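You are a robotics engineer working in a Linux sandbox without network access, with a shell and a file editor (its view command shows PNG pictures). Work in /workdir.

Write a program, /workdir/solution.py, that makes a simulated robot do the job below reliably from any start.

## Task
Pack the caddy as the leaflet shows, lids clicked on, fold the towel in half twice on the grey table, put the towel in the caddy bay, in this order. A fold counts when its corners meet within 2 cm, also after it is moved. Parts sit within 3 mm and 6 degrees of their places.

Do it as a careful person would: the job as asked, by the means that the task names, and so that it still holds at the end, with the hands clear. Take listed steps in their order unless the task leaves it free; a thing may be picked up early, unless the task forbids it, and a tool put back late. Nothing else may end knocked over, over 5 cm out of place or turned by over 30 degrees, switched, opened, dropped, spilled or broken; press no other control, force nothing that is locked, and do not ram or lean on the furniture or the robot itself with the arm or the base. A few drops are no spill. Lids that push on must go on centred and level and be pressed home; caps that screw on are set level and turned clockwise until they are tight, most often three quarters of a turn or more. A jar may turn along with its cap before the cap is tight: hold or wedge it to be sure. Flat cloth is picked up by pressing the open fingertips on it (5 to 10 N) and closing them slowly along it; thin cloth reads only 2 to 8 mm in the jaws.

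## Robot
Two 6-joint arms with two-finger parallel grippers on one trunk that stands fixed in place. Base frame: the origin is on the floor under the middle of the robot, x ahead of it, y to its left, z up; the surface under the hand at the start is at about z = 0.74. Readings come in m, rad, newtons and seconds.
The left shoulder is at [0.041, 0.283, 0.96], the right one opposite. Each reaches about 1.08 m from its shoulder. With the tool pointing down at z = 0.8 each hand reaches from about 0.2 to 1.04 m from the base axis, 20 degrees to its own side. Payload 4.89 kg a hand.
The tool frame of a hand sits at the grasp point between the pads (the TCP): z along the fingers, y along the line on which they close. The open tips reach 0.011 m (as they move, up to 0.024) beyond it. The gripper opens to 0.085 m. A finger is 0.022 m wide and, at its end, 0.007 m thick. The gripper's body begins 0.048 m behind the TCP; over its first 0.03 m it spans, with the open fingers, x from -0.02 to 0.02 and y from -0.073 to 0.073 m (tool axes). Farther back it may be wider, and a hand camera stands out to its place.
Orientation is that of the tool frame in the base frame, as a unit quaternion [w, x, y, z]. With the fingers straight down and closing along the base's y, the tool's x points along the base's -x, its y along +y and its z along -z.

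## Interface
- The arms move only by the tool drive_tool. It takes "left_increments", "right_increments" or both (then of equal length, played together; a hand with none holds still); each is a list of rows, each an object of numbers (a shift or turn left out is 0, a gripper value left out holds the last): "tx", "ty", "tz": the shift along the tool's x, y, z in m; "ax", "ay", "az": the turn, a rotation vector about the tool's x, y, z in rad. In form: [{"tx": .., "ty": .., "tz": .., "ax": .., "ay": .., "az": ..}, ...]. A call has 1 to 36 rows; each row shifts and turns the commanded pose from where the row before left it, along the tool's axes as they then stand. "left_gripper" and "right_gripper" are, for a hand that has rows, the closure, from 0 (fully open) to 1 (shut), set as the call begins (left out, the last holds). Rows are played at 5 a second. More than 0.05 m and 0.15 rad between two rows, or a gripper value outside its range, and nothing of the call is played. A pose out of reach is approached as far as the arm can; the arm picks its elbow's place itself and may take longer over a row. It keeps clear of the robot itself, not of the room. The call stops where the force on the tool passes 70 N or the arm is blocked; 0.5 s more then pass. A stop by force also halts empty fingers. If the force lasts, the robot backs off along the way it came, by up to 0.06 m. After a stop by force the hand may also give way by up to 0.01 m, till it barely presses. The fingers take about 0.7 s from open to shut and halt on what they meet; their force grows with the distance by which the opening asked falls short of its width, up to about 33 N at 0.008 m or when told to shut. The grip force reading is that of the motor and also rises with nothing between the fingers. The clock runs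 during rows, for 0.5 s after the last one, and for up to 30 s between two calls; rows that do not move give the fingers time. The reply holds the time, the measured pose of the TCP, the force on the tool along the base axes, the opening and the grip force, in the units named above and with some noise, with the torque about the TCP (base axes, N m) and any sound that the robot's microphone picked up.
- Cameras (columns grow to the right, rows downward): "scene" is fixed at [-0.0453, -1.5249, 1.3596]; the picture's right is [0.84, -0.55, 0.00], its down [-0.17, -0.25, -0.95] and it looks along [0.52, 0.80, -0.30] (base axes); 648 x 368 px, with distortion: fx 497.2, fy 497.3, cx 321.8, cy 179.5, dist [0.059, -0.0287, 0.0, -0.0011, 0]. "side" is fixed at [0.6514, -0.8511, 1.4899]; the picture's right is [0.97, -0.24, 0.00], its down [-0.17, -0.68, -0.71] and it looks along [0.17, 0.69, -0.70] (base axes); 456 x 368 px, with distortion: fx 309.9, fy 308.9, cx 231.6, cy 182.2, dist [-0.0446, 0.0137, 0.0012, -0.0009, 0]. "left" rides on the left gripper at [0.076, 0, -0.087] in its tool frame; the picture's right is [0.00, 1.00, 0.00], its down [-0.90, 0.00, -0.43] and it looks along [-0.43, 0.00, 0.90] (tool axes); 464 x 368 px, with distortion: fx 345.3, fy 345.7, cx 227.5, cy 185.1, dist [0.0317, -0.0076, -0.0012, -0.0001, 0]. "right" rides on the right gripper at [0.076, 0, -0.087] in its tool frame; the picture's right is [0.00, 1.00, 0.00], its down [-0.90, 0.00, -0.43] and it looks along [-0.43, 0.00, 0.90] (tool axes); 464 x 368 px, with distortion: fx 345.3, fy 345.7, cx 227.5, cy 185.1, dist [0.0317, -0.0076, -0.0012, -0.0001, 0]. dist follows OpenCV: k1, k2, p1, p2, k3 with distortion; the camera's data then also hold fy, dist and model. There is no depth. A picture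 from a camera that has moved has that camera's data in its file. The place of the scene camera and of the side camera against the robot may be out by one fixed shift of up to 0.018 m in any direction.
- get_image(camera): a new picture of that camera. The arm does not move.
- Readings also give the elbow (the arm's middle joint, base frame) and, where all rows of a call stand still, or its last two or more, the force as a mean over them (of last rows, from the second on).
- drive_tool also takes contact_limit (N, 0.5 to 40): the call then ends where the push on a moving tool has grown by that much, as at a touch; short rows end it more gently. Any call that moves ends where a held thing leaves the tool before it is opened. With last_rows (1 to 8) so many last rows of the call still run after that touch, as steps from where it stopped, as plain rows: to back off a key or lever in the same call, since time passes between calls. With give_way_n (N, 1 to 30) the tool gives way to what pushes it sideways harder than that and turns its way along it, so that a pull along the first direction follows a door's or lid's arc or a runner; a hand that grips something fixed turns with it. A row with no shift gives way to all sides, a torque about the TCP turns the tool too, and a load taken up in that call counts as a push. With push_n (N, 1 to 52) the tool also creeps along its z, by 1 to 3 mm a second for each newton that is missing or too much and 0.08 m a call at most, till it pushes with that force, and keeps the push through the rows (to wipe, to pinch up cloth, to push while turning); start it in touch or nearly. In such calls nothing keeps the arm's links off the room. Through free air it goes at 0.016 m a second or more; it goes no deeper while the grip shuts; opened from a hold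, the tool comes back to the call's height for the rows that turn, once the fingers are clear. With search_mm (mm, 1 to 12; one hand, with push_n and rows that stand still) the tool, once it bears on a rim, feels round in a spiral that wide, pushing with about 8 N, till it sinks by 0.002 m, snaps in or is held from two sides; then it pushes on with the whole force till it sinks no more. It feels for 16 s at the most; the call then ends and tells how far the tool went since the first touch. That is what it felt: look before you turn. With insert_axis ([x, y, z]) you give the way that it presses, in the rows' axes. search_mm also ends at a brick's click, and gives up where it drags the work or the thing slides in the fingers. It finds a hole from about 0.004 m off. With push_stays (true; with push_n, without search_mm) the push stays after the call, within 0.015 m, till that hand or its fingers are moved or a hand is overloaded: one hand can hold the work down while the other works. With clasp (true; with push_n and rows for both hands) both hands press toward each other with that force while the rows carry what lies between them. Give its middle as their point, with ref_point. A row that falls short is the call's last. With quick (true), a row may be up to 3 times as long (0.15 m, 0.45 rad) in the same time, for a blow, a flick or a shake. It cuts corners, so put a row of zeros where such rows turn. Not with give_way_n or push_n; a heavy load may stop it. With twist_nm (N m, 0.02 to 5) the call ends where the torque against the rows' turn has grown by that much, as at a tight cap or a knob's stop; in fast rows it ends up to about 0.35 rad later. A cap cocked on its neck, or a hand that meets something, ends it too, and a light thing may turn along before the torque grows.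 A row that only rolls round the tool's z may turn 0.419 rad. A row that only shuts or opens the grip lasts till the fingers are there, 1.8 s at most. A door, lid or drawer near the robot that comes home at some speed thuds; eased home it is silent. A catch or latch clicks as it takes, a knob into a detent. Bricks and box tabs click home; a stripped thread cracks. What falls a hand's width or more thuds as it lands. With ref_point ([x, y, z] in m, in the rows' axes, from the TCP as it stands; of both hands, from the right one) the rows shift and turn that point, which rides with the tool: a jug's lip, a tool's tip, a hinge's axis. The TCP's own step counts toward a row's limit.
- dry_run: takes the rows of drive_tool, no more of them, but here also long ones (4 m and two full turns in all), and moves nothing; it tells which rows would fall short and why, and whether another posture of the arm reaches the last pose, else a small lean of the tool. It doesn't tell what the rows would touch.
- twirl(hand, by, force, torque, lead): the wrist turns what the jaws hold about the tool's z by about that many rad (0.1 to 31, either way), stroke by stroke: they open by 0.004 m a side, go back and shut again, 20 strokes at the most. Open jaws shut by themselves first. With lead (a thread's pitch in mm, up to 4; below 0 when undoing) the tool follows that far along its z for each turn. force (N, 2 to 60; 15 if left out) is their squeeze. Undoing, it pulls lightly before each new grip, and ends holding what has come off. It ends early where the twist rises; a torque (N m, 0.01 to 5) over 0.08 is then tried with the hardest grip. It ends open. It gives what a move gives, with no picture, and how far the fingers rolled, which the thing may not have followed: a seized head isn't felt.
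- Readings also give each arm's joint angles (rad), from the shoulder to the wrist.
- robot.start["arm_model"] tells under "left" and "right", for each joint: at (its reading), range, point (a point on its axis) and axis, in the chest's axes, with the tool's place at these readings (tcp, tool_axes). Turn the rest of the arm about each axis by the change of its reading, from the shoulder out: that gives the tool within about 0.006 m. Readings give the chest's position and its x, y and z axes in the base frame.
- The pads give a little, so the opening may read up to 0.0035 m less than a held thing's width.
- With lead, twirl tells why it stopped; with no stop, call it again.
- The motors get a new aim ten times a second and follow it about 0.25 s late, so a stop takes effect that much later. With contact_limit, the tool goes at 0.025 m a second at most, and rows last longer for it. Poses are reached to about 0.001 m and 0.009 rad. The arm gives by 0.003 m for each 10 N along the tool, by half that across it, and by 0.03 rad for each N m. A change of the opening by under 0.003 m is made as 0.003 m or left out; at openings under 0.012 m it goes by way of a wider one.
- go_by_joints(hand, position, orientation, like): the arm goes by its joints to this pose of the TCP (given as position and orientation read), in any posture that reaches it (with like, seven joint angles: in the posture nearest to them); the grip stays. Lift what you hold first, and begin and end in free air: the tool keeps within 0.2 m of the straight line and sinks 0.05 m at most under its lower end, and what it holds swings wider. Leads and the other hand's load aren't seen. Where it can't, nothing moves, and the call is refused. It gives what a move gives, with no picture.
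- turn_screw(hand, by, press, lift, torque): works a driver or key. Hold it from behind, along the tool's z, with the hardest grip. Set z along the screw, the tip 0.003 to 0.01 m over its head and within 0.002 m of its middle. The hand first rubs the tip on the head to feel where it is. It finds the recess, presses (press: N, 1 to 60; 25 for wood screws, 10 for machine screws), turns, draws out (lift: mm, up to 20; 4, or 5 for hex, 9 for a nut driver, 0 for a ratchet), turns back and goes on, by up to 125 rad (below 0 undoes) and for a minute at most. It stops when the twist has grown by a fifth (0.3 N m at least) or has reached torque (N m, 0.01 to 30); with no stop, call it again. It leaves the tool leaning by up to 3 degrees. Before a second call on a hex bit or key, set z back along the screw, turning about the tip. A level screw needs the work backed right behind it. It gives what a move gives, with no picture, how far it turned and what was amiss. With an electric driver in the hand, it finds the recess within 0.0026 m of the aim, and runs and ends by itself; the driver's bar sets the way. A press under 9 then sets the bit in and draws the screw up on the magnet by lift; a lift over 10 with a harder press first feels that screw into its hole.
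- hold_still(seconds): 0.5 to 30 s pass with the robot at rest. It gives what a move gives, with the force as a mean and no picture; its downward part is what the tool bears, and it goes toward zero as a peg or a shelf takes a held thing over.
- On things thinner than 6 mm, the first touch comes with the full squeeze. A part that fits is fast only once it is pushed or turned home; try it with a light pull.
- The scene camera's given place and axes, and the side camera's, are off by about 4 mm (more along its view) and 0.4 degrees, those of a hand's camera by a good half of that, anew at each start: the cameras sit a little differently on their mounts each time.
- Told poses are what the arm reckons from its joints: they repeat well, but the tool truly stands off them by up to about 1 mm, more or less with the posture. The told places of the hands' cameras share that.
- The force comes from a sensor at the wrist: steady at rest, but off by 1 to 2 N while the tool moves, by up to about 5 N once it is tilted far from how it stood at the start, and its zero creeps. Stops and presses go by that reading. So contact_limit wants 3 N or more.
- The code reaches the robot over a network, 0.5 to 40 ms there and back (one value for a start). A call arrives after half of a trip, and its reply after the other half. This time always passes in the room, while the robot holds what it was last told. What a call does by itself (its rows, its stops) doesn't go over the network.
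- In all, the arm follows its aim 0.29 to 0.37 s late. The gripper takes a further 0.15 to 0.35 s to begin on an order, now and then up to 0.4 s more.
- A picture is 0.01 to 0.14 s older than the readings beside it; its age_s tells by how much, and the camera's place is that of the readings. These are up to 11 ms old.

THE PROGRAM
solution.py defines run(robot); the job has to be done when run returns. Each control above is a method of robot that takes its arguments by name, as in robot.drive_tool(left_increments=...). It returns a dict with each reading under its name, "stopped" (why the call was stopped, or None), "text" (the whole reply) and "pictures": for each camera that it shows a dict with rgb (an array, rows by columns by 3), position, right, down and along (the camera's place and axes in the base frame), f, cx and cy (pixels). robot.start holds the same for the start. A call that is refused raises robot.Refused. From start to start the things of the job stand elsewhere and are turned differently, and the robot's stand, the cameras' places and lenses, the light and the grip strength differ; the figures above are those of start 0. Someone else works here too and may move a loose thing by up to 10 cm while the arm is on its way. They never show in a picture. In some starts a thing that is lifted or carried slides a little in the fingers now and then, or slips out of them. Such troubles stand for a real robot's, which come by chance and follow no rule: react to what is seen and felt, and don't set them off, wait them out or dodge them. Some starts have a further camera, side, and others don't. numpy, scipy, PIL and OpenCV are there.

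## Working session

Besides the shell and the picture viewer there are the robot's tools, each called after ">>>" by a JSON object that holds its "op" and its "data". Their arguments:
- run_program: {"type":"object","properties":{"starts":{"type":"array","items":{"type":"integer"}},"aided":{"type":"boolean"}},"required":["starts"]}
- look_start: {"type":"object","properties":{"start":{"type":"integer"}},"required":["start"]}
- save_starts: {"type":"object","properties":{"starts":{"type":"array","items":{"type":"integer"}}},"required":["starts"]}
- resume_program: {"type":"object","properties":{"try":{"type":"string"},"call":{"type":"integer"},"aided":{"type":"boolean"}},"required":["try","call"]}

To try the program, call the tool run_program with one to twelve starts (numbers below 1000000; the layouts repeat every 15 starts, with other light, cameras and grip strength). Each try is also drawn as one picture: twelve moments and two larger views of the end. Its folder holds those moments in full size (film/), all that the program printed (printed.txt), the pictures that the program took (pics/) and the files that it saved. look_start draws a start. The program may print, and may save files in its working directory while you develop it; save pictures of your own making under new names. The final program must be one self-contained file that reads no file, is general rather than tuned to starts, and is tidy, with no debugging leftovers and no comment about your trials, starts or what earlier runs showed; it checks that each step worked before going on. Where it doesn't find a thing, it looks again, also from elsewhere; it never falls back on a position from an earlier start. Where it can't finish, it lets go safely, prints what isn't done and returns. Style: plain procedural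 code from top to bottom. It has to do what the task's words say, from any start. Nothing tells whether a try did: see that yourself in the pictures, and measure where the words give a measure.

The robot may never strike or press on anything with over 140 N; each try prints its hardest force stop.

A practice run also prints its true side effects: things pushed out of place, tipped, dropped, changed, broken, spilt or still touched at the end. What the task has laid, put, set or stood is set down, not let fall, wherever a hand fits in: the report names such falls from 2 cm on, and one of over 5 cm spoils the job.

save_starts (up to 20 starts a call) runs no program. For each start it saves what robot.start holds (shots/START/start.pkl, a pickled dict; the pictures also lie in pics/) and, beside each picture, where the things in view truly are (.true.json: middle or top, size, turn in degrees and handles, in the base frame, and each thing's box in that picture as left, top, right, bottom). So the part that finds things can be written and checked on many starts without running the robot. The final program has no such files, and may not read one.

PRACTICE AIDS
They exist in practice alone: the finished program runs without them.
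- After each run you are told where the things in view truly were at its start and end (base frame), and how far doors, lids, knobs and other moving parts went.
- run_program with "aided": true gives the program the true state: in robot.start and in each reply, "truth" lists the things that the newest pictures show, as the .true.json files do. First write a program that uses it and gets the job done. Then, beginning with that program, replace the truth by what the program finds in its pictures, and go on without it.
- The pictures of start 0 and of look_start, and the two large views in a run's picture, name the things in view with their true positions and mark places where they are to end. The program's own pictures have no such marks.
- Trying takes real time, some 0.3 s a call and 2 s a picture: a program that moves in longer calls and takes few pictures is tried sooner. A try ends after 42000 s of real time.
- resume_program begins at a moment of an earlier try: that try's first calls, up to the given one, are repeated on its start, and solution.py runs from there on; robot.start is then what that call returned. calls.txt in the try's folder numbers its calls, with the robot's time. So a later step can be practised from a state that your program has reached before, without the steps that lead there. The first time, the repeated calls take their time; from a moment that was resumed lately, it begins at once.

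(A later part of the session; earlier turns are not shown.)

>>> {"op": "run_program", "data": {"starts": [3,4,16,18,19,33,48,49,63,64,123,124], "aided": true}}

```text
start 3: the program ran to its end; ended at 336 s after 202 calls; force stops 0; side effects: tc towel is still touched; picture: runs/043_start3/film.png
truly, at the start (base frame, m): training caddy middle [0.77, -0.474, 0.77], turned -87.0 degrees; caddy divider middle [0.965, -0.374, 0.782], turned -90.0 degrees; caddy divider middle [0.965, -0.41, 0.782], turned -90.0 degrees; caddy divider middle [0.965, -0.446, 0.782], turned -90.0 degrees; black stopwatch middle [0.973, -0.537, 0.75], turned 8.0 degrees; sports bottle middle [0.858, -0.23, 0.81], turned 112.0 degrees; sports bottle middle [1.034, 0.133, 0.81], turned 106.0 degrees; sports bottle middle [0.951, -0.067, 0.81], turned -102.0 degrees; sports bottle middle [0.956, -0.201, 0.81], turned -54.0 degrees; bottle lid middle [0.831, -0.035, 0.757], turned -54.0 degrees; bottle lid middle [0.725, -0.146, 0.757], turned -106.0 degrees; bottle lid middle [0.737, -0.227, 0.757], turned -169.0 degrees; bottle lid middle [0.691, -0.051, 0.757], turned -165.0 degrees; towel middle [0.816, 0.233, 0.756], its own corners [[0.888, 0.33, 0.744], [0.895, 0.172, 0.743], [0.808, 0.181, 0.785], [0.65, 0.316, 0.743]], 40% lying open; grey table top [0.945, -0.175, 0.74], turned -90.0 degrees; caddy bay top [0.735, -0.448, 0.744], turned -87.0 degrees
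truly, at the end (base frame, m): training caddy middle [0.77, -0.474, 0.77], turned -87.0 degrees; caddy divider middle [0.965, -0.374, 0.782], turned -90.0 degrees; caddy divider middle [0.965, -0.41, 0.782], turned -90.0 degrees; caddy divider middle [0.965, -0.446, 0.782], turned -90.0 degrees; black stopwatch middle [0.973, -0.537, 0.75], turned 8.0 degrees; sports bottle middle [0.858, -0.23, 0.81], turned 112.0 degrees; sports bottle middle [1.035, 0.133, 0.81], turned 106.0 degrees; sports bottle middle [1.013, -0.05, 0.81], turned -96.0 degrees; sports bottle middle [0.956, -0.201, 0.81], turned -54.0 degrees; bottle lid middle [0.916, 0.014, 0.757], turned -10.0 degrees; bottle lid middle [0.911, -0.033, 0.757], turned -48.0 degrees; bottle lid middle [0.737, -0.227, 0.757], turned -169.0 degrees; bottle lid middle [0.78, -0.058, 0.757], turned -135.0 degrees; towel middle [0.678, 0.021, 0.748], its own corners [[0.583, -0.115, 0.731], [0.587, 0.153, 0.767], [0.601, 0.15, 0.783], [0.576, -0.109, 0.754]], 49% lying open; grey table top [0.945, -0.175, 0.74], turned -90.0 degrees; caddy bay top [0.735, -0.448, 0.744], turned -87.0 degrees

start 4: the program ran to its end; ended at 289 s after 183 calls; force stops 0; side effects: none; picture: runs/043_start4/film.png
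truly, at the start (base frame, m): training caddy middle [0.77, -0.477, 0.77], turned -90.0 degrees; caddy divider middle [0.965, -0.424, 0.782], turned -90.0 degrees; caddy divider middle [0.965, -0.46, 0.782], turned -90.0 degrees; caddy divider middle [0.965, -0.496, 0.782], turned -90.0 degrees; black stopwatch middle [0.9, -0.753, 0.75], turned -17.0 degrees; sports bottle middle [0.914, -0.262, 0.81], turned -102.0 degrees; sports bottle middle [0.927, 0.035, 0.81], turned -37.0 degrees; sports bottle middle [1.006, -0.258, 0.81], turned 91.0 degrees; sports bottle middle [0.946, -0.065, 0.81], turned 97.0 degrees; bottle lid middle [0.69, -0.228, 0.757], turned 74.0 degrees; bottle lid middle [0.664, -0.039, 0.757], turned -147.0 degrees; bottle lid middle [0.849, -0.073, 0.757], turned -64.0 degrees; bottle lid middle [0.798, -0.201, 0.757], turned 117.0 degrees; towel middle [0.789, 0.163, 0.756], its own corners [[0.856, 0.258, 0.744], [0.876, 0.099, 0.743], [0.751, 0.114, 0.81], [0.619, 0.255, 0.743]], 42% lying open; grey table top [0.945, -0.225, 0.74], turned -90.0 degrees; caddy bay top [0.736, -0.449, 0.744], turned -90.0 degrees
truly, at the end (base frame, m): training caddy middle [0.77, -0.477, 0.77], turned -90.0 degrees; caddy divider middle [0.965, -0.424, 0.782], turned -90.0 degrees; caddy divider middle [0.965, -0.46, 0.782], turned -90.0 degrees; caddy divider middle [0.965, -0.496, 0.782], turned -90.0 degrees; black stopwatch middle [0.9, -0.753, 0.75], turned -17.0 degrees; sports bottle middle [0.914, -0.262, 0.81], turned -102.0 degrees; sports bottle middle [0.967, 0.032, 0.81], turned -36.0 degrees; sports bottle middle [1.006, -0.258, 0.81], turned 91.0 degrees; sports bottle middle [1.009, -0.053, 0.81], turned 114.0 degrees; bottle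 lid middle [0.686, -0.231, 0.757], turned 66.0 degrees; bottle lid middle [0.815, -0.051, 0.757], turned -140.0 degrees; bottle lid middle [0.958, -0.043, 0.757], turned -53.0 degrees; bottle lid middle [0.798, -0.201, 0.757], turned 117.0 degrees; towel middle [0.748, -0.448, 0.757], its own corners [[0.791, -0.559, 0.759], [0.797, -0.563, 0.754], [0.798, -0.557, 0.747], [0.796, -0.548, 0.773]], 26% lying open; grey table top [0.945, -0.225, 0.74], turned -90.0 degrees; caddy bay top [0.736, -0.449, 0.744], turned -90.0 degrees

start 16: the program ran to its end; ended at 339 s after 220 calls; force stops 1, the hardest at 70 N; side effects: none; picture: runs/043_start16/film.png
truly, at the start (base frame, m): training caddy middle [0.761, -0.446, 0.77], turned -94.0 degrees; caddy divider middle [0.965, -0.374, 0.782], turned -90.0 degrees; caddy divider middle [0.965, -0.41, 0.782], turned -90.0 degrees; caddy divider middle [0.965, -0.446, 0.782], turned -90.0 degrees; black stopwatch middle [0.991, -0.564, 0.75], turned 61.0 degrees; sports bottle middle [1.068, 0.045, 0.81], turned -91.0 degrees; sports bottle middle [1.016, -0.297, 0.81], turned 11.0 degrees; sports bottle middle [0.755, 0.022, 0.81], turned 39.0 degrees; sports bottle middle [0.969, -0.03, 0.81], turned -19.0 degrees; bottle lid middle [0.688, -0.177, 0.757], turned 40.0 degrees; bottle lid middle [0.868, -0.135, 0.757], turned -15.0 degrees; bottle lid middle [0.775, -0.079, 0.757], turned 149.0 degrees; bottle lid middle [0.83, -0.22, 0.757], turned -128.0 degrees; towel middle [0.798, 0.245, 0.756], its own corners [[0.873, 0.335, 0.746], [0.881, 0.179, 0.743], [0.746, 0.131, 0.762], [0.642, 0.351, 0.743]], 42% lying open; grey table top [0.945, -0.175, 0.74], turned -90.0 degrees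; caddy bay top [0.73, -0.416, 0.744], turned -94.0 degrees
truly, at the end (base frame, m): training caddy middle [0.761, -0.446, 0.77], turned -94.0 degrees; caddy divider middle [0.965, -0.374, 0.782], turned -90.0 degrees; caddy divider middle [0.965, -0.41, 0.782], turned -90.0 degrees; caddy divider middle [0.965, -0.446, 0.782], turned -90.0 degrees; black stopwatch middle [0.991, -0.564, 0.75], turned 61.0 degrees; sports bottle middle [1.068, 0.045, 0.81], turned -91.0 degrees; sports bottle middle [1.016, -0.297, 0.81], turned 11.0 degrees; sports bottle middle [0.916, 0.347, 0.767], turned -129.0 degrees; sports bottle middle [1.003, -0.036, 0.81], turned -33.0 degrees; bottle lid middle [0.688, -0.177, 0.757], turned 40.0 degrees; bottle lid middle [0.872, -0.143, 0.757], turned -16.0 degrees; bottle lid middle [0.955, -0.017, 0.757], turned 150.0 degrees; bottle lid middle [0.83, -0.22, 0.757], turned -128.0 degrees; towel middle [0.677, -0.057, 0.754], its own corners [[0.578, -0.11, 0.754], [0.579, -0.115, 0.742], [0.584, -0.118, 0.733], [0.583, -0.118, 0.763]], 26% lying open; grey table top [0.945, -0.175, 0.74], turned -90.0 degrees; caddy bay top [0.73, -0.416, 0.744], turned -94.0 degrees

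start 18: the program ran to its end; ended at 267 s after 173 calls; force stops 0; side effects: none; picture: runs/043_start18/film.png
truly, at the start (base frame, m): training caddy middle [0.77, -0.474, 0.77], turned -87.0 degrees; caddy divider middle [0.965, -0.374, 0.782], turned -90.0 degrees; caddy divider middle [0.965, -0.41, 0.782], turned -90.0 degrees; caddy divider middle [0.965, -0.446, 0.782], turned -90.0 degrees; black stopwatch middle [0.973, -0.536, 0.75], turned 9.0 degrees; sports bottle middle [0.858, -0.229, 0.81], turned 112.0 degrees; sports bottle middle [1.034, 0.133, 0.81], turned 106.0 degrees; sports bottle middle [0.951, -0.066, 0.81], turned -102.0 degrees; sports bottle middle [0.956, -0.201, 0.81], turned -54.0 degrees; bottle lid middle [0.831, -0.035, 0.757], turned -54.0 degrees; bottle lid middle [0.725, -0.146, 0.757], turned -106.0 degrees; bottle lid middle [0.737, -0.227, 0.757], turned -169.0 degrees; bottle lid middle [0.691, -0.051, 0.757], turned -165.0 degrees; towel middle [0.816, 0.234, 0.756], its own corners [[0.887, 0.331, 0.744], [0.895, 0.172, 0.743], [0.808, 0.181, 0.785], [0.65, 0.316, 0.743]], 40% lying open; grey table top [0.945, -0.175, 0.74], turned -90.0 degrees; caddy bay top [0.735, -0.448, 0.744], turned -87.0 degrees
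truly, at the end (base frame, m): training caddy middle [0.77, -0.474, 0.77], turned -87.0 degrees; caddy divider middle [0.965, -0.374, 0.782], turned -90.0 degrees; caddy divider middle [0.965, -0.41, 0.782], turned -90.0 degrees; caddy divider middle [0.965, -0.446, 0.782], turned -90.0 degrees; black stopwatch middle [0.973, -0.536, 0.75], turned 9.0 degrees; sports bottle middle [0.858, -0.229, 0.81], turned 112.0 degrees; sports bottle middle [1.035, 0.133, 0.81], turned 106.0 degrees; sports bottle middle [1.022, -0.058, 0.81], turned -64.0 degrees; sports bottle middle [0.956, -0.201, 0.81], turned -54.0 degrees; bottle lid middle [0.846, -0.023, 0.757], turned -69.0 degrees; bottle lid middle [0.729, -0.242, 0.757], turned -109.0 degrees; bottle lid middle [0.749, -0.285, 0.757], turned -160.0 degrees; bottle lid middle [0.799, -0.019, 0.757], turned -144.0 degrees; towel middle [0.744, -0.442, 0.758], its own corners [[0.793, -0.55, 0.758], [0.79, -0.55, 0.753], [0.789, -0.553, 0.747], [0.793, -0.543, 0.774]], 25% lying open; grey table top [0.945, -0.175, 0.74], turned -90.0 degrees; caddy bay top [0.735, -0.448, 0.744], turned -87.0 degrees

start 19: the program ran to its end; ended at 284 s after 181 calls; force stops 0; side effects: none; picture: runs/043_start19/film.png
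truly, at the start (base frame, m): training caddy middle [0.77, -0.477, 0.77], turned -90.0 degrees; caddy divider middle [0.965, -0.424, 0.782], turned -90.0 degrees; caddy divider middle [0.965, -0.46, 0.782], turned -90.0 degrees; caddy divider middle [0.965, -0.496, 0.782], turned -90.0 degrees; black stopwatch middle [0.901, -0.753, 0.75], turned -17.0 degrees; sports bottle middle [0.914, -0.261, 0.81], turned -102.0 degrees; sports bottle middle [0.927, 0.035, 0.81], turned -37.0 degrees; sports bottle middle [1.006, -0.257, 0.81], turned 91.0 degrees; sports bottle middle [0.946, -0.064, 0.81], turned 97.0 degrees; bottle lid middle [0.69, -0.228, 0.757], turned 74.0 degrees; bottle lid middle [0.664, -0.039, 0.757], turned -147.0 degrees; bottle lid middle [0.849, -0.073, 0.757], turned -64.0 degrees; bottle lid middle [0.798, -0.2, 0.757], turned 117.0 degrees; towel middle [0.789, 0.164, 0.756], its own corners [[0.856, 0.259, 0.744], [0.876, 0.1, 0.743], [0.751, 0.115, 0.81], [0.619, 0.256, 0.743]], 42% lying open; caddy bay top [0.736, -0.449, 0.744], turned -90.0 degrees
truly, at the end (base frame, m): training caddy middle [0.77, -0.477, 0.77], turned -90.0 degrees; caddy divider middle [0.965, -0.424, 0.782], turned -90.0 degrees; caddy divider middle [0.965, -0.46, 0.782], turned -90.0 degrees; caddy divider middle [0.965, -0.496, 0.782], turned -90.0 degrees; black stopwatch middle [0.901, -0.753, 0.75], turned -17.0 degrees; sports bottle middle [0.914, -0.261, 0.81], turned -102.0 degrees; sports bottle middle [0.976, 0.035, 0.81], turned -34.0 degrees; sports bottle middle [1.006, -0.257, 0.81], turned 91.0 degrees; sports bottle middle [0.998, -0.055, 0.81], turned 105.0 degrees; bottle lid middle [0.68, -0.246, 0.757], turned 56.0 degrees; bottle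 lid middle [0.856, -0.054, 0.757], turned -135.0 degrees; bottle lid middle [0.946, -0.052, 0.757], turned -63.0 degrees; bottle lid middle [0.798, -0.2, 0.757], turned 117.0 degrees; towel middle [0.745, -0.446, 0.756], its own corners [[0.791, -0.551, 0.76], [0.8, -0.551, 0.756], [0.801, -0.553, 0.747], [0.788, -0.55, 0.774]], 26% lying open; grey table top [0.945, -0.225, 0.74], turned -90.0 degrees; caddy bay top [0.736, -0.449, 0.744], turned -90.0 degrees

start 33: the program ran to its end; ended at 264 s after 173 calls; force stops 0; side effects: none; picture: runs/043_start33/film.png
truly, at the start (base frame, m): training caddy middle [0.77, -0.474, 0.77], turned -87.0 degrees; caddy divider middle [0.965, -0.374, 0.782], turned -90.0 degrees; caddy divider middle [0.965, -0.41, 0.782], turned -90.0 degrees; caddy divider middle [0.965, -0.446, 0.782], turned -90.0 degrees; black stopwatch middle [0.973, -0.536, 0.75], turned 9.0 degrees; sports bottle middle [0.858, -0.229, 0.81], turned 112.0 degrees; sports bottle middle [1.034, 0.133, 0.81], turned 106.0 degrees; sports bottle middle [0.951, -0.066, 0.81], turned -102.0 degrees; sports bottle middle [0.956, -0.201, 0.81], turned -54.0 degrees; bottle lid middle [0.831, -0.035, 0.757], turned -54.0 degrees; bottle lid middle [0.725, -0.146, 0.757], turned -106.0 degrees; bottle lid middle [0.737, -0.227, 0.757], turned -169.0 degrees; bottle lid middle [0.691, -0.051, 0.757], turned -165.0 degrees; towel middle [0.816, 0.234, 0.756], its own corners [[0.887, 0.331, 0.744], [0.895, 0.172, 0.743], [0.808, 0.181, 0.785], [0.65, 0.316, 0.743]], 40% lying open; grey table top [0.945, -0.175, 0.74], turned -90.0 degrees; caddy bay top [0.735, -0.448, 0.744], turned -87.0 degrees
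truly, at the end (base frame, m): training caddy middle [0.77, -0.474, 0.77], turned -87.0 degrees; caddy divider middle [0.965, -0.374, 0.782], turned -90.0 degrees; caddy divider middle [0.965, -0.41, 0.782], turned -90.0 degrees; caddy divider middle [0.965, -0.446, 0.782], turned -90.0 degrees; black stopwatch middle [0.973, -0.536, 0.75], turned 9.0 degrees; sports bottle middle [0.858, -0.229, 0.81], turned 112.0 degrees; sports bottle middle [1.034, 0.133, 0.81], turned 106.0 degrees; sports bottle middle [1.017, -0.052, 0.81], turned -98.0 degrees; sports bottle middle [0.956, -0.201, 0.81], turned -54.0 degrees; bottle lid middle [0.96, -0.025, 0.757], turned -73.0 degrees; bottle lid middle [0.733, -0.211, 0.757], turned -91.0 degrees; bottle lid middle [0.744, -0.285, 0.757], turned -170.0 degrees; bottle lid middle [0.817, 0.022, 0.757], turned 179.0 degrees; towel middle [0.745, -0.448, 0.758], its own corners [[0.798, -0.557, 0.757], [0.795, -0.553, 0.752], [0.798, -0.55, 0.747], [0.794, -0.554, 0.774]], 26% lying open; grey table top [0.945, -0.175, 0.74], turned -90.0 degrees; caddy bay top [0.735, -0.448, 0.744], turned -87.0 degrees

start 48: the program ran to its end; ended at 283 s after 181 calls; force stops 0; side effects: none; picture: runs/043_start48/film.png
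truly, at the start (base frame, m): training caddy middle [0.77, -0.474, 0.77], turned -87.0 degrees; caddy divider middle [0.965, -0.374, 0.782], turned -90.0 degrees; caddy divider middle [0.965, -0.41, 0.782], turned -90.0 degrees; caddy divider middle [0.965, -0.446, 0.782], turned -90.0 degrees; black stopwatch middle [0.973, -0.536, 0.75], turned 9.0 degrees; sports bottle middle [0.858, -0.229, 0.81], turned 112.0 degrees; sports bottle middle [1.034, 0.133, 0.81], turned 106.0 degrees; sports bottle middle [0.951, -0.066, 0.81], turned -102.0 degrees; sports bottle middle [0.956, -0.201, 0.81], turned -54.0 degrees; bottle lid middle [0.831, -0.035, 0.757], turned -54.0 degrees; bottle lid middle [0.725, -0.146, 0.757], turned -106.0 degrees; bottle lid middle [0.737, -0.227, 0.757], turned -169.0 degrees; bottle lid middle [0.691, -0.051, 0.757], turned -165.0 degrees; towel middle [0.816, 0.234, 0.756], its own corners [[0.887, 0.331, 0.744], [0.895, 0.172, 0.743], [0.808, 0.181, 0.785], [0.65, 0.316, 0.743]], 40% lying open; grey table top [0.945, -0.175, 0.74], turned -90.0 degrees; caddy bay top [0.735, -0.448, 0.744], turned -87.0 degrees
truly, at the end (base frame, m): training caddy middle [0.77, -0.474, 0.77], turned -87.0 degrees; caddy divider middle [0.965, -0.374, 0.782], turned -90.0 degrees; caddy divider middle [0.965, -0.41, 0.782], turned -90.0 degrees; caddy divider middle [0.965, -0.446, 0.782], turned -90.0 degrees; black stopwatch middle [0.973, -0.536, 0.75], turned 9.0 degrees; sports bottle middle [0.858, -0.229, 0.81], turned 112.0 degrees; sports bottle middle [1.036, 0.133, 0.81], turned 105.0 degrees; sports bottle middle [1.011, -0.056, 0.81], turned -94.0 degrees; sports bottle middle [0.956, -0.201, 0.81], turned -54.0 degrees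; bottle lid middle [0.959, -0.033, 0.757], turned -55.0 degrees; bottle lid middle [0.742, -0.239, 0.757], turned -101.0 degrees; bottle lid middle [0.744, -0.286, 0.757], turned -178.0 degrees; bottle lid middle [0.818, -0.046, 0.757], turned -129.0 degrees; towel middle [0.746, -0.444, 0.759], its own corners [[0.793, -0.547, 0.763], [0.801, -0.548, 0.755], [0.802, -0.554, 0.747], [0.803, -0.536, 0.763]], 25% lying open; grey table top [0.945, -0.175, 0.74], turned -90.0 degrees; caddy bay top [0.735, -0.448, 0.744], turned -87.0 degrees

start 49: the program ran to its end; ended at 269 s after 172 calls; force stops 0; side effects: none; picture: runs/043_start49/film.png
truly, at the start (base frame, m): training caddy middle [0.77, -0.477, 0.77], turned -90.0 degrees; caddy divider middle [0.965, -0.424, 0.782], turned -90.0 degrees; caddy divider middle [0.965, -0.46, 0.782], turned -90.0 degrees; caddy divider middle [0.965, -0.496, 0.782], turned -90.0 degrees; black stopwatch middle [0.901, -0.753, 0.75], turned -17.0 degrees; sports bottle middle [0.914, -0.261, 0.81], turned -102.0 degrees; sports bottle middle [0.927, 0.035, 0.81], turned -37.0 degrees; sports bottle middle [1.006, -0.257, 0.81], turned 91.0 degrees; sports bottle middle [0.946, -0.064, 0.81], turned 97.0 degrees; bottle lid middle [0.69, -0.228, 0.757], turned 74.0 degrees; bottle lid middle [0.664, -0.039, 0.757], turned -147.0 degrees; bottle lid middle [0.849, -0.073, 0.757], turned -64.0 degrees; bottle lid middle [0.798, -0.2, 0.757], turned 117.0 degrees; towel middle [0.789, 0.164, 0.756], its own corners [[0.856, 0.259, 0.744], [0.876, 0.1, 0.743], [0.751, 0.115, 0.81], [0.619, 0.256, 0.743]], 42% lying open; caddy bay top [0.736, -0.449, 0.744], turned -90.0 degrees
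truly, at the end (base frame, m): training caddy middle [0.77, -0.477, 0.77], turned -90.0 degrees; caddy divider middle [0.965, -0.424, 0.782], turned -90.0 degrees; caddy divider middle [0.965, -0.46, 0.782], turned -90.0 degrees; caddy divider middle [0.965, -0.496, 0.782], turned -90.0 degrees; black stopwatch middle [0.901, -0.753, 0.75], turned -17.0 degrees; sports bottle middle [0.914, -0.261, 0.81], turned -102.0 degrees; sports bottle middle [0.973, 0.034, 0.81], turned -35.0 degrees; sports bottle middle [1.006, -0.257, 0.81], turned 91.0 degrees; sports bottle middle [1.024, -0.048, 0.81], turned 128.0 degrees; bottle lid middle [0.684, -0.236, 0.757], turned 62.0 degrees; bottle lid middle [0.812, -0.053, 0.757], turned -157.0 degrees; bottle lid middle [0.962, -0.049, 0.757], turned -57.0 degrees; bottle lid middle [0.798, -0.2, 0.757], turned 117.0 degrees; towel middle [0.747, -0.448, 0.758], its own corners [[0.799, -0.554, 0.761], [0.8, -0.554, 0.754], [0.804, -0.55, 0.747], [0.797, -0.551, 0.772]], 25% lying open; grey table top [0.945, -0.225, 0.74], turned -90.0 degrees; caddy bay top [0.736, -0.449, 0.744], turned -90.0 degrees

start 63: the program ran to its end; ended at 214 s after 157 calls; force stops 3, the hardest at 82 N; side effects: tc bottle red is still touched; picture: runs/043_start63/film.png
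truly, at the start (base frame, m): training caddy middle [0.77, -0.474, 0.77], turned -87.0 degrees; caddy divider middle [0.965, -0.374, 0.782], turned -90.0 degrees; caddy divider middle [0.965, -0.41, 0.782], turned -90.0 degrees; caddy divider middle [0.965, -0.446, 0.782], turned -90.0 degrees; black stopwatch middle [0.973, -0.536, 0.75], turned 9.0 degrees; sports bottle middle [0.858, -0.229, 0.81], turned 112.0 degrees; sports bottle middle [1.034, 0.133, 0.81], turned 106.0 degrees; sports bottle middle [0.951, -0.066, 0.81], turned -102.0 degrees; sports bottle middle [0.956, -0.201, 0.81], turned -54.0 degrees; bottle lid middle [0.831, -0.035, 0.757], turned -54.0 degrees; bottle lid middle [0.725, -0.146, 0.757], turned -106.0 degrees; bottle lid middle [0.737, -0.227, 0.757], turned -169.0 degrees; bottle lid middle [0.691, -0.051, 0.757], turned -165.0 degrees; towel middle [0.816, 0.234, 0.756], its own corners [[0.887, 0.331, 0.744], [0.895, 0.172, 0.743], [0.808, 0.181, 0.785], [0.65, 0.316, 0.743]], 40% lying open; caddy bay top [0.735, -0.448, 0.744], turned -87.0 degrees
truly, at the end (base frame, m): training caddy middle [0.77, -0.474, 0.77], turned -87.0 degrees; caddy divider middle [0.965, -0.374, 0.782], turned -90.0 degrees; caddy divider middle [0.965, -0.41, 0.782], turned -90.0 degrees; caddy divider middle [0.965, -0.446, 0.782], turned -90.0 degrees; black stopwatch middle [0.973, -0.536, 0.75], turned 9.0 degrees; sports bottle middle [0.869, -0.229, 0.812], turned 113.0 degrees; sports bottle middle [1.034, 0.133, 0.81], turned 106.0 degrees; sports bottle middle [0.951, -0.066, 0.81], turned -102.0 degrees; sports bottle middle [0.956, -0.201, 0.81], turned -54.0 degrees; bottle lid middle [0.709, -0.105, 0.755], turned 106.0 degrees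; bottle lid middle [0.726, -0.15, 0.757], turned -107.0 degrees; bottle lid middle [0.737, -0.227, 0.757], turned -169.0 degrees; bottle lid middle [0.691, -0.051, 0.757], turned -165.0 degrees; towel middle [0.816, 0.234, 0.756], its own corners [[0.887, 0.331, 0.744], [0.895, 0.172, 0.743], [0.808, 0.181, 0.785], [0.65, 0.316, 0.743]], 40% lying open; caddy bay top [0.735, -0.448, 0.744], turned -87.0 degrees; caddy leaflet middle [1.146, -0.484, 0.873], turned -89.0 degrees

start 64: the program ran to its end; ended at 280 s after 181 calls; force stops 0; side effects: none; picture: runs/043_start64/film.png
truly, at the start (base frame, m): training caddy middle [0.77, -0.477, 0.77], turned -90.0 degrees; caddy divider middle [0.965, -0.424, 0.782], turned -90.0 degrees; caddy divider middle [0.965, -0.46, 0.782], turned -90.0 degrees; caddy divider middle [0.965, -0.496, 0.782], turned -90.0 degrees; black stopwatch middle [0.901, -0.753, 0.75], turned -17.0 degrees; sports bottle middle [0.914, -0.261, 0.81], turned -102.0 degrees; sports bottle middle [0.927, 0.035, 0.81], turned -37.0 degrees; sports bottle middle [1.006, -0.257, 0.81], turned 91.0 degrees; sports bottle middle [0.946, -0.064, 0.81], turned 97.0 degrees; bottle lid middle [0.69, -0.228, 0.757], turned 74.0 degrees; bottle lid middle [0.664, -0.039, 0.757], turned -147.0 degrees; bottle lid middle [0.849, -0.073, 0.757], turned -64.0 degrees; bottle lid middle [0.798, -0.2, 0.757], turned 117.0 degrees; towel middle [0.789, 0.164, 0.756], its own corners [[0.856, 0.259, 0.744], [0.876, 0.1, 0.743], [0.751, 0.115, 0.81], [0.619, 0.256, 0.743]], 42% lying open; caddy bay top [0.736, -0.449, 0.744], turned -90.0 degrees
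truly, at the end (base frame, m): training caddy middle [0.77, -0.477, 0.77], turned -90.0 degrees; caddy divider middle [0.965, -0.424, 0.782], turned -90.0 degrees; caddy divider middle [0.965, -0.46, 0.782], turned -90.0 degrees; caddy divider middle [0.965, -0.496, 0.782], turned -90.0 degrees; black stopwatch middle [0.901, -0.753, 0.75], turned -17.0 degrees; sports bottle middle [0.914, -0.261, 0.81], turned -102.0 degrees; sports bottle middle [0.965, 0.035, 0.81], turned -41.0 degrees; sports bottle middle [1.006, -0.257, 0.81], turned 91.0 degrees; sports bottle middle [1.0, -0.056, 0.81], turned 104.0 degrees; bottle lid middle [0.683, -0.248, 0.757], turned 50.0 degrees; bottle lid middle [0.89, -0.01, 0.757], turned -165.0 degrees; bottle lid middle [0.908, -0.055, 0.757], turned -65.0 degrees; bottle lid middle [0.799, -0.256, 0.757], turned 142.0 degrees; towel middle [0.746, -0.448, 0.758], its own corners [[0.79, -0.555, 0.758], [0.796, -0.552, 0.753], [0.801, -0.558, 0.747], [0.791, -0.548, 0.777]], 26% lying open; grey table top [0.945, -0.225, 0.74], turned -90.0 degrees; caddy bay top [0.736, -0.449, 0.744], turned -90.0 degrees

start 123: the program ran to its end; ended at 265 s after 173 calls; force stops 0; side effects: none; picture: runs/043_start123/film.png
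truly, at the start (base frame, m): training caddy middle [0.77, -0.474, 0.77], turned -87.0 degrees; caddy divider middle [0.965, -0.374, 0.782], turned -90.0 degrees; caddy divider middle [0.965, -0.41, 0.782], turned -90.0 degrees; caddy divider middle [0.965, -0.446, 0.782], turned -90.0 degrees; black stopwatch middle [0.973, -0.537, 0.75], turned 8.0 degrees; sports bottle middle [0.858, -0.23, 0.81], turned 112.0 degrees; sports bottle middle [1.034, 0.133, 0.81], turned 106.0 degrees; sports bottle middle [0.951, -0.067, 0.81], turned -102.0 degrees; sports bottle middle [0.956, -0.201, 0.81], turned -54.0 degrees; bottle lid middle [0.831, -0.035, 0.757], turned -54.0 degrees; bottle lid middle [0.725, -0.146, 0.757], turned -106.0 degrees; bottle lid middle [0.737, -0.227, 0.757], turned -169.0 degrees; bottle lid middle [0.691, -0.051, 0.757], turned -165.0 degrees; towel middle [0.816, 0.233, 0.756], its own corners [[0.888, 0.33, 0.744], [0.895, 0.172, 0.743], [0.808, 0.181, 0.785], [0.65, 0.316, 0.743]], 40% lying open; grey table top [0.945, -0.175, 0.74], turned -90.0 degrees; caddy bay top [0.735, -0.448, 0.744], turned -87.0 degrees
truly, at the end (base frame, m): training caddy middle [0.77, -0.474, 0.77], turned -87.0 degrees; caddy divider middle [0.965, -0.374, 0.782], turned -90.0 degrees; caddy divider middle [0.965, -0.41, 0.782], turned -90.0 degrees; caddy divider middle [0.965, -0.446, 0.782], turned -90.0 degrees; black stopwatch middle [0.973, -0.537, 0.75], turned 8.0 degrees; sports bottle middle [0.858, -0.23, 0.81], turned 112.0 degrees; sports bottle middle [1.034, 0.133, 0.81], turned 106.0 degrees; sports bottle middle [1.02, -0.051, 0.81], turned -97.0 degrees; sports bottle middle [0.956, -0.201, 0.81], turned -54.0 degrees; bottle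 lid middle [0.951, -0.017, 0.757], turned -45.0 degrees; bottle lid middle [0.747, -0.239, 0.757], turned -114.0 degrees; bottle lid middle [0.739, -0.286, 0.757], turned 169.0 degrees; bottle lid middle [0.747, 0.047, 0.757], turned -173.0 degrees; towel middle [0.742, -0.444, 0.757], its own corners [[0.801, -0.544, 0.76], [0.799, -0.545, 0.753], [0.801, -0.55, 0.747], [0.793, -0.542, 0.771]], 25% lying open; grey table top [0.945, -0.175, 0.74], turned -90.0 degrees; caddy bay top [0.735, -0.448, 0.744], turned -87.0 degrees

start 124: the program ran to its end; ended at 273 s after 178 calls; force stops 0; side effects: none; picture: runs/043_start124/film.png
truly, at the start (base frame, m): training caddy middle [0.77, -0.477, 0.77], turned -90.0 degrees; caddy divider middle [0.965, -0.424, 0.782], turned -90.0 degrees; caddy divider middle [0.965, -0.46, 0.782], turned -90.0 degrees; caddy divider middle [0.965, -0.496, 0.782], turned -90.0 degrees; black stopwatch middle [0.9, -0.753, 0.75], turned -17.0 degrees; sports bottle middle [0.914, -0.262, 0.81], turned -102.0 degrees; sports bottle middle [0.927, 0.035, 0.81], turned -37.0 degrees; sports bottle middle [1.006, -0.258, 0.81], turned 91.0 degrees; sports bottle middle [0.946, -0.065, 0.81], turned 97.0 degrees; bottle lid middle [0.69, -0.228, 0.757], turned 74.0 degrees; bottle lid middle [0.664, -0.039, 0.757], turned -147.0 degrees; bottle lid middle [0.849, -0.073, 0.757], turned -64.0 degrees; bottle lid middle [0.798, -0.201, 0.757], turned 117.0 degrees; towel middle [0.789, 0.163, 0.756], its own corners [[0.856, 0.258, 0.744], [0.876, 0.099, 0.743], [0.751, 0.114, 0.81], [0.619, 0.255, 0.743]], 42% lying open; grey table top [0.945, -0.225, 0.74], turned -90.0 degrees; caddy bay top [0.736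, -0.449, 0.744], turned -90.0 degrees
truly, at the end (base frame, m): training caddy middle [0.77, -0.477, 0.77], turned -90.0 degrees; caddy divider middle [0.965, -0.424, 0.782], turned -90.0 degrees; caddy divider middle [0.965, -0.46, 0.782], turned -90.0 degrees; caddy divider middle [0.965, -0.496, 0.782], turned -90.0 degrees; black stopwatch middle [0.9, -0.753, 0.75], turned -17.0 degrees; sports bottle middle [0.914, -0.262, 0.81], turned -102.0 degrees; sports bottle middle [0.98, 0.032, 0.81], turned -41.0 degrees; sports bottle middle [1.006, -0.258, 0.81], turned 91.0 degrees; sports bottle middle [1.0, -0.045, 0.81], turned 117.0 degrees; bottle lid middle [0.683, -0.248, 0.757], turned 54.0 degrees; bottle lid middle [0.682, -0.061, 0.757], turned 179.0 degrees; bottle lid middle [0.799, -0.02, 0.757], turned -55.0 degrees; bottle lid middle [0.799, -0.238, 0.757], turned 119.0 degrees; towel middle [0.744, -0.44, 0.757], its own corners [[0.797, -0.545, 0.759], [0.793, -0.55, 0.755], [0.789, -0.557, 0.747], [0.799, -0.534, 0.768]], 26% lying open; grey table top [0.945, -0.225, 0.74], turned -90.0 degrees; caddy bay top [0.736, -0.449, 0.744], turned -90.0 degrees
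```

```bash
cd /workdir; for d in runs/043_*; do echo "== $d"; f=$(find $d -name log.txt); grep -E "PACKED v|\] tip |flattening|PEEK (spread|shut|flattened|fold1|end)|Trying|CAP" $f | cut -c1-150 ; done
```

```text
== runs/043_start123
[  24.0 c19] PACKED variant 2
[ 121.9 c83] PEEK spread [[576, 166, -11], [574, -110, -9], [970, -96, 24], [981, 136, 15]] d [276, 474, 407, 398, 476, 232] open 0.9300 top 39 tips [
[ 125.9 c85] tip [0.9794 0.1378]
[ 135.1 c91] flattening 0.0058 0.0
[ 135.1 c92] PEEK shut [[576, 166, -12], [574, -110, -9], [970, -96, 23], [974, 132, 6]] d [276, 474, 400, 398, 468, 229] open 0.9200 top 39 tips []
[ 138.7 c95] PEEK flattened [[576, 166, -12], [574, -110, -9], [970, -96, 23], [985, 141, 11]] d [276, 474, 410, 398, 482, 238] open 0.9300 top 39 tip
[ 180.7 c124] PEEK fold1 [[589, 154, 8], [584, -116, 9], [585, -119, -2], [585, 155, -1]] d [270, 273, 10, 11, 271, 274] open 0.4800 top 43 tips []
[ 264.6 c173] PEEK end [[801, -544, 20], [799, -545, 13], [801, -550, 7], [793, -542, 31]] d [7, 14, 14, 8, 19, 27] open 0.2500 top 49 tips []
== runs/043_start124
[  25.1 c19] PACKED variant 1
[ 119.9 c82] PEEK spread [[574, 151, -8], [581, -123, 6], [961, -100, 11], [982, 139, 15]] d [274, 462, 409, 381, 479, 240] open 0.9000 top 39 tips []
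[ 123.9 c84] tip [0.9821 0.1418]
[ 133.7 c90] flattening 0.0059 0.0032
[ 133.7 c91] PEEK shut [[574, 151, -8], [581, -123, 6], [961, -100, 11], [966, 126, 3]] d [274, 462, 393, 381, 459, 226] open 0.9000 top 38 tips []
[ 137.2 c94] PEEK flattened [[574, 151, -8], [581, -123, 6], [961, -100, 11], [981, 139, 3]] d [274, 462, 407, 381, 478, 240] open 0.9100 top 38 tips 
[ 188.2 c129] PEEK fold1 [[577, 152, 5], [593, -120, 15], [587, -121, 1], [578, 153, -1]] d [273, 273, 6, 15, 274, 274] open 0.4900 top 49 tips []
[ 273.2 c178] PEEK end [[797, -545, 19], [793, -550, 15], [789, -557, 7], [799, -534, 28]] d [8, 19, 14, 11, 21, 33] open 0.2600 top 41 tips []
== runs/043_start16
[  24.0 c19] PACKED variant 1
[ 108.9 c76] Trying again: the towel slipped or caught: stopped in row 17 (left hand): the force on the tool passed its limit at 70 N (the readings ar
[ 224.6 c144] PEEK spread [[577, 164, -8], [580, -113, -15], [979, -103, 17], [983, 138, 19]] d [277, 483, 408, 400, 476, 241] open 0.9600 top 45 tips
[ 228.5 c146] tip [0.9823 0.1411]
[ 238.1 c152] flattening 0.0052 0.0029
[ 238.1 c153] PEEK shut [[577, 164, -8], [580, -113, -15], [979, -103, 17], [970, 128, 2]] d [277, 483, 395, 400, 459, 232] open 0.9500 top 45 tips []
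[ 241.6 c156] PEEK flattened [[577, 164, -8], [580, -113, -15], [979, -103, 17], [983, 139, 6]] d [277, 483, 407, 400, 476, 242] open 0.9500 top 45 ti
[ 283.5 c185] PEEK fold1 [[579, 153, 3], [579, -115, 1], [585, -118, -8], [579, 154, -5]] d [268, 271, 8, 11, 269, 272] open 0.5200 top 14 tips []
[ 339.1 c220] CAP reached
== runs/043_start18
[  24.3 c19] PACKED variant 1
[ 123.9 c83] PEEK spread [[575, 166, -2], [581, -110, -14], [970, -104, 16], [977, 144, 20]] d [276, 479, 403, 390, 472, 248] open 0.9300 top 39 tips 
[ 127.9 c85] tip [0.9746 0.147 ]
[ 137.2 c91] flattening 0.0054 0.0024
[ 137.2 c92] PEEK shut [[575, 166, -2], [581, -110, -14], [970, -105, 16], [964, 130, 4]] d [276, 479, 391, 390, 452, 235] open 0.9200 top 39 tips []
[ 140.7 c95] PEEK flattened [[575, 166, -2], [581, -110, -14], [970, -107, 15], [978, 147, 14]] d [276, 480, 404, 390, 474, 254] open 0.9300 top 39 ti
[ 182.8 c124] PEEK fold1 [[580, 157, 7], [581, -114, 3], [584, -113, -7], [583, 159, -7]] d [271, 270, 14, 10, 273, 272] open 0.5000 top 28 tips []
[ 266.6 c173] PEEK end [[793, -550, 18], [790, -550, 13], [789, -553, 7], [793, -543, 34]] d [6, 12, 17, 7, 22, 29] open 0.2500 top 45 tips []
== runs/043_start19
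[  24.8 c19] PACKED variant 2
[ 125.2 c82] PEEK spread [[577, 163, -2], [575, -113, 1], [968, -87, 12], [985, 138, 19]] d [276, 464, 409, 394, 481, 226] open 0.9100 top 48 tips []
[ 129.3 c84] tip [0.9833 0.1393]
[ 138.5 c90] flattening 0.0051 0.0
[ 138.5 c91] PEEK shut [[577, 163, -2], [575, -113, 1], [968, -87, 11], [982, 139, 9]] d [276, 464, 406, 394, 479, 226] open 0.9100 top 47 tips []
[ 142.1 c94] PEEK flattened [[577, 163, -2], [575, -113, 1], [968, -87, 11], [988, 143, 14]] d [276, 464, 412, 394, 486, 231] open 0.9200 top 47 tips 
[ 199.5 c132] PEEK fold1 [[583, 154, 6], [576, -115, 10], [583, -119, -9], [580, 155, -5]] d [269, 273, 11, 21, 270, 274] open 0.5100 top 16 tips []
[ 284.2 c181] PEEK end [[791, -551, 20], [800, -551, 16], [801, -553, 7], [788, -550, 34]] d [10, 17, 14, 9, 22, 30] open 0.2600 top 42 tips []
== runs/043_start3
[  25.8 c19] PACKED variant 2
[  76.0 c53] Trying again: the towel isn't in the fingers
[ 194.3 c123] PEEK spread [[971, -95, 19], [955, 146, 3], [567, 115, -33], [576, -154, 3]] d [242, 458, 400, 391, 483, 272] open 0.9000 top 39 tips []
[ 198.4 c125] tip [0.9523 0.1453]
[ 208.9 c131] flattening 0.0055 0.0
[ 208.9 c132] PEEK shut [[970, -95, 19], [946, 137, 3], [567, 115, -33], [576, -154, 3]] d [234, 457, 399, 381, 471, 272] open 0.8900 top 39 tips []
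[ 212.6 c135] PEEK flattened [[970, -95, 19], [953, 140, 3], [567, 115, -33], [576, -154, 3]] d [236, 457, 399, 388, 478, 272] open 0.8900 top 39 tips
[ 297.6 c182] PEEK fold1 [[584, -118, -7], [579, 156, 7], [577, 155, 14], [578, -112, 14]] d [274, 274, 23, 7, 268, 267] open 0.5100 top 34 tips []
[ 335.9 c202] CAP reached
== runs/043_start33
[  24.7 c19] PACKED variant 2
[ 122.2 c83] PEEK spread [[572, 162, 0], [578, -114, -15], [972, -99, 19], [976, 139, 18]] d [276, 478, 405, 396, 473, 238] open 0.9300 top 41 tips []
[ 126.4 c85] tip [0.976  0.1418]
[ 135.9 c91] flattening 0.0067 0.0
[ 135.9 c92] PEEK shut [[572, 162, 0], [578, -114, -15], [972, -99, 19], [970, 137, 3]] d [276, 478, 399, 396, 466, 237] open 0.9200 top 41 tips []
[ 140.1 c95] PEEK flattened [[572, 162, 0], [578, -114, -15], [972, -99, 19], [981, 146, 12]] d [276, 478, 409, 396, 480, 245] open 0.9300 top 41 tips
[ 182.4 c124] PEEK fold1 [[577, 155, 10], [579, -115, 1], [586, -116, -9], [580, 155, -6]] d [270, 272, 16, 12, 270, 271] open 0.5100 top 14 tips []
[ 263.6 c173] PEEK end [[798, -557, 17], [795, -553, 12], [798, -550, 7], [794, -554, 34]] d [7, 12, 18, 7, 22, 28] open 0.2600 top 44 tips []
== runs/043_start4
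[  25.7 c19] PACKED variant 2
[ 125.9 c82] PEEK spread [[574, 155, -8], [579, -119, 3], [972, -107, 21], [975, 138, 20]] d [274, 477, 402, 394, 472, 245] open 0.9100 top 46 tips []
[ 130.1 c84] tip [0.9753 0.1404]
[ 139.4 c90] flattening 0.0056 0.0
[ 139.4 c91] PEEK shut [[574, 155, -8], [579, -119, 3], [971, -107, 23], [973, 134, 8]] d [274, 477, 400, 393, 468, 241] open 0.9000 top 46 tips []
[ 143.1 c94] PEEK flattened [[574, 155, -8], [579, -119, 3], [971, -107, 22], [982, 139, 11]] d [274, 477, 409, 393, 479, 246] open 0.9000 top 46 tips
[ 186.6 c123] PEEK fold1 [[578, 151, 3], [580, -116, 11], [585, -121, -3], [581, 153, -7]] d [267, 272, 11, 16, 270, 274] open 0.5100 top 13 tips []
[ 289.1 c183] PEEK end [[791, -559, 19], [797, -563, 14], [798, -557, 7], [796, -548, 33]] d [9, 14, 18, 9, 24, 28] open 0.2600 top 44 tips []
== runs/043_start48
[  25.1 c19] PACKED variant 1
[ 125.9 c82] PEEK spread [[575, 153, -12], [576, -123, 0], [975, -102, 14], [982, 141, 13]] d [276, 475, 408, 400, 484, 243] open 0.9200 top 46 tips [
[ 129.9 c84] tip [0.9816 0.1412]
[ 139.0 c90] flattening 0.0057 0.0042
[ 139.0 c91] PEEK shut [[575, 153, -12], [576, -123, 0], [974, -102, 15], [964, 124, 2]] d [276, 474, 390, 399, 460, 227] open 0.9200 top 46 tips []
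[ 142.3 c94] PEEK flattened [[575, 153, -12], [576, -123, 0], [974, -102, 14], [981, 140, 3]] d [276, 474, 406, 399, 483, 242] open 0.9200 top 46 tips
[ 199.1 c132] PEEK fold1 [[576, 155, 3], [579, -116, 12], [583, -116, -9], [578, 156, -2]] d [271, 271, 5, 21, 272, 272] open 0.5000 top 35 tips []
[ 283.0 c181] PEEK end [[793, -547, 23], [801, -548, 15], [802, -554, 7], [803, -536, 23]] d [11, 20, 15, 10, 15, 24] open 0.2500 top 51 tips []
== runs/043_start49
[  26.0 c19] PACKED variant 2
[ 124.4 c82] PEEK spread [[575, 152, -9], [580, -122, 5], [970, -101, 19], [980, 137, 20]] d [274, 470, 406, 391, 477, 238] open 0.9100 top 51 tips []
[ 128.6 c84] tip [0.9809 0.1382]
[ 138.9 c90] flattening 0.0060 0.0
[ 138.9 c91] PEEK shut [[576, 152, -9], [580, -122, 5], [970, -102, 19], [976, 133, 4]] d [274, 470, 401, 391, 471, 236] open 0.9100 top 49 tips []
[ 142.5 c94] PEEK flattened [[576, 152, -9], [580, -122, 5], [969, -103, 19], [981, 134, 11]] d [274, 469, 406, 390, 476, 237] open 0.9100 top 48 tips
[ 184.2 c123] PEEK fold1 [[581, 148, 3], [581, -118, 13], [586, -125, -1], [582, 149, -5]] d [266, 273, 8, 16, 268, 274] open 0.5000 top 14 tips []
[ 268.8 c172] PEEK end [[799, -554, 21], [800, -554, 14], [804, -550, 7], [797, -551, 32]] d [7, 15, 12, 9, 18, 26] open 0.2500 top 44 tips []
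== runs/043_start63
[  24.9 c19] PACKED variant 1
[  42.7 c33] Trying again: a move was stopped: stopped in row 3 (left hand): the force on the tool passed its limit at 81 N (the readings are from aft
[  86.9 c64] Trying again: the towel slipped or caught: stopped in row 5 (left hand): the held thing left the tool; the commanded pose is now the meas
[ 109.4 c81] Trying again: can't see the towel
[ 130.5 c97] Trying again: can't see the towel
[ 151.2 c113] Trying again: can't see the towel
[ 168.9 c127] Trying again: a move was stopped: stopped in row 3 (left hand): the force on the tool passed its limit at 80 N (the readings are from af
[ 189.2 c141] Trying again: the left hand fell short of its goal
[ 197.4 c143] Trying again: the left hand fell short of its goal
[ 213.5 c157] Trying again: a move was stopped: stopped in row 3 (left hand): the force on the tool passed its limit at 82 N (the readings are from af
== runs/043_start64
[  24.3 c19] PACKED variant 2
[ 121.5 c82] PEEK spread [[575, 157, -6], [579, -119, 8], [975, -104, 12], [971, 138, 28]] d [276, 478, 398, 396, 469, 243] open 0.9200 top 39 tips []
[ 125.6 c84] tip [0.9733 0.1444]
[ 135.5 c90] flattening 0.0059 0.0
[ 135.5 c91] PEEK shut [[575, 157, -6], [579, -119, 8], [975, -104, 12], [961, 126, 4]] d [276, 478, 387, 396, 454, 231] open 0.9100 top 39 tips []
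[ 138.9 c94] PEEK flattened [[575, 157, -6], [579, -119, 8], [976, -104, 12], [977, 133, 18]] d [276, 479, 403, 397, 471, 237] open 0.9200 top 39 tips
[ 195.8 c132] PEEK fold1 [[578, 152, 6], [579, -114, 8], [581, -120, -10], [580, 151, -12]] d [266, 272, 18, 19, 266, 271] open 0.4900 top 16 tips []
[ 279.8 c181] PEEK end [[790, -555, 18], [796, -552, 13], [801, -558, 7], [791, -548, 37]] d [8, 16, 20, 10, 25, 33] open 0.2600 top 46 tips []
```

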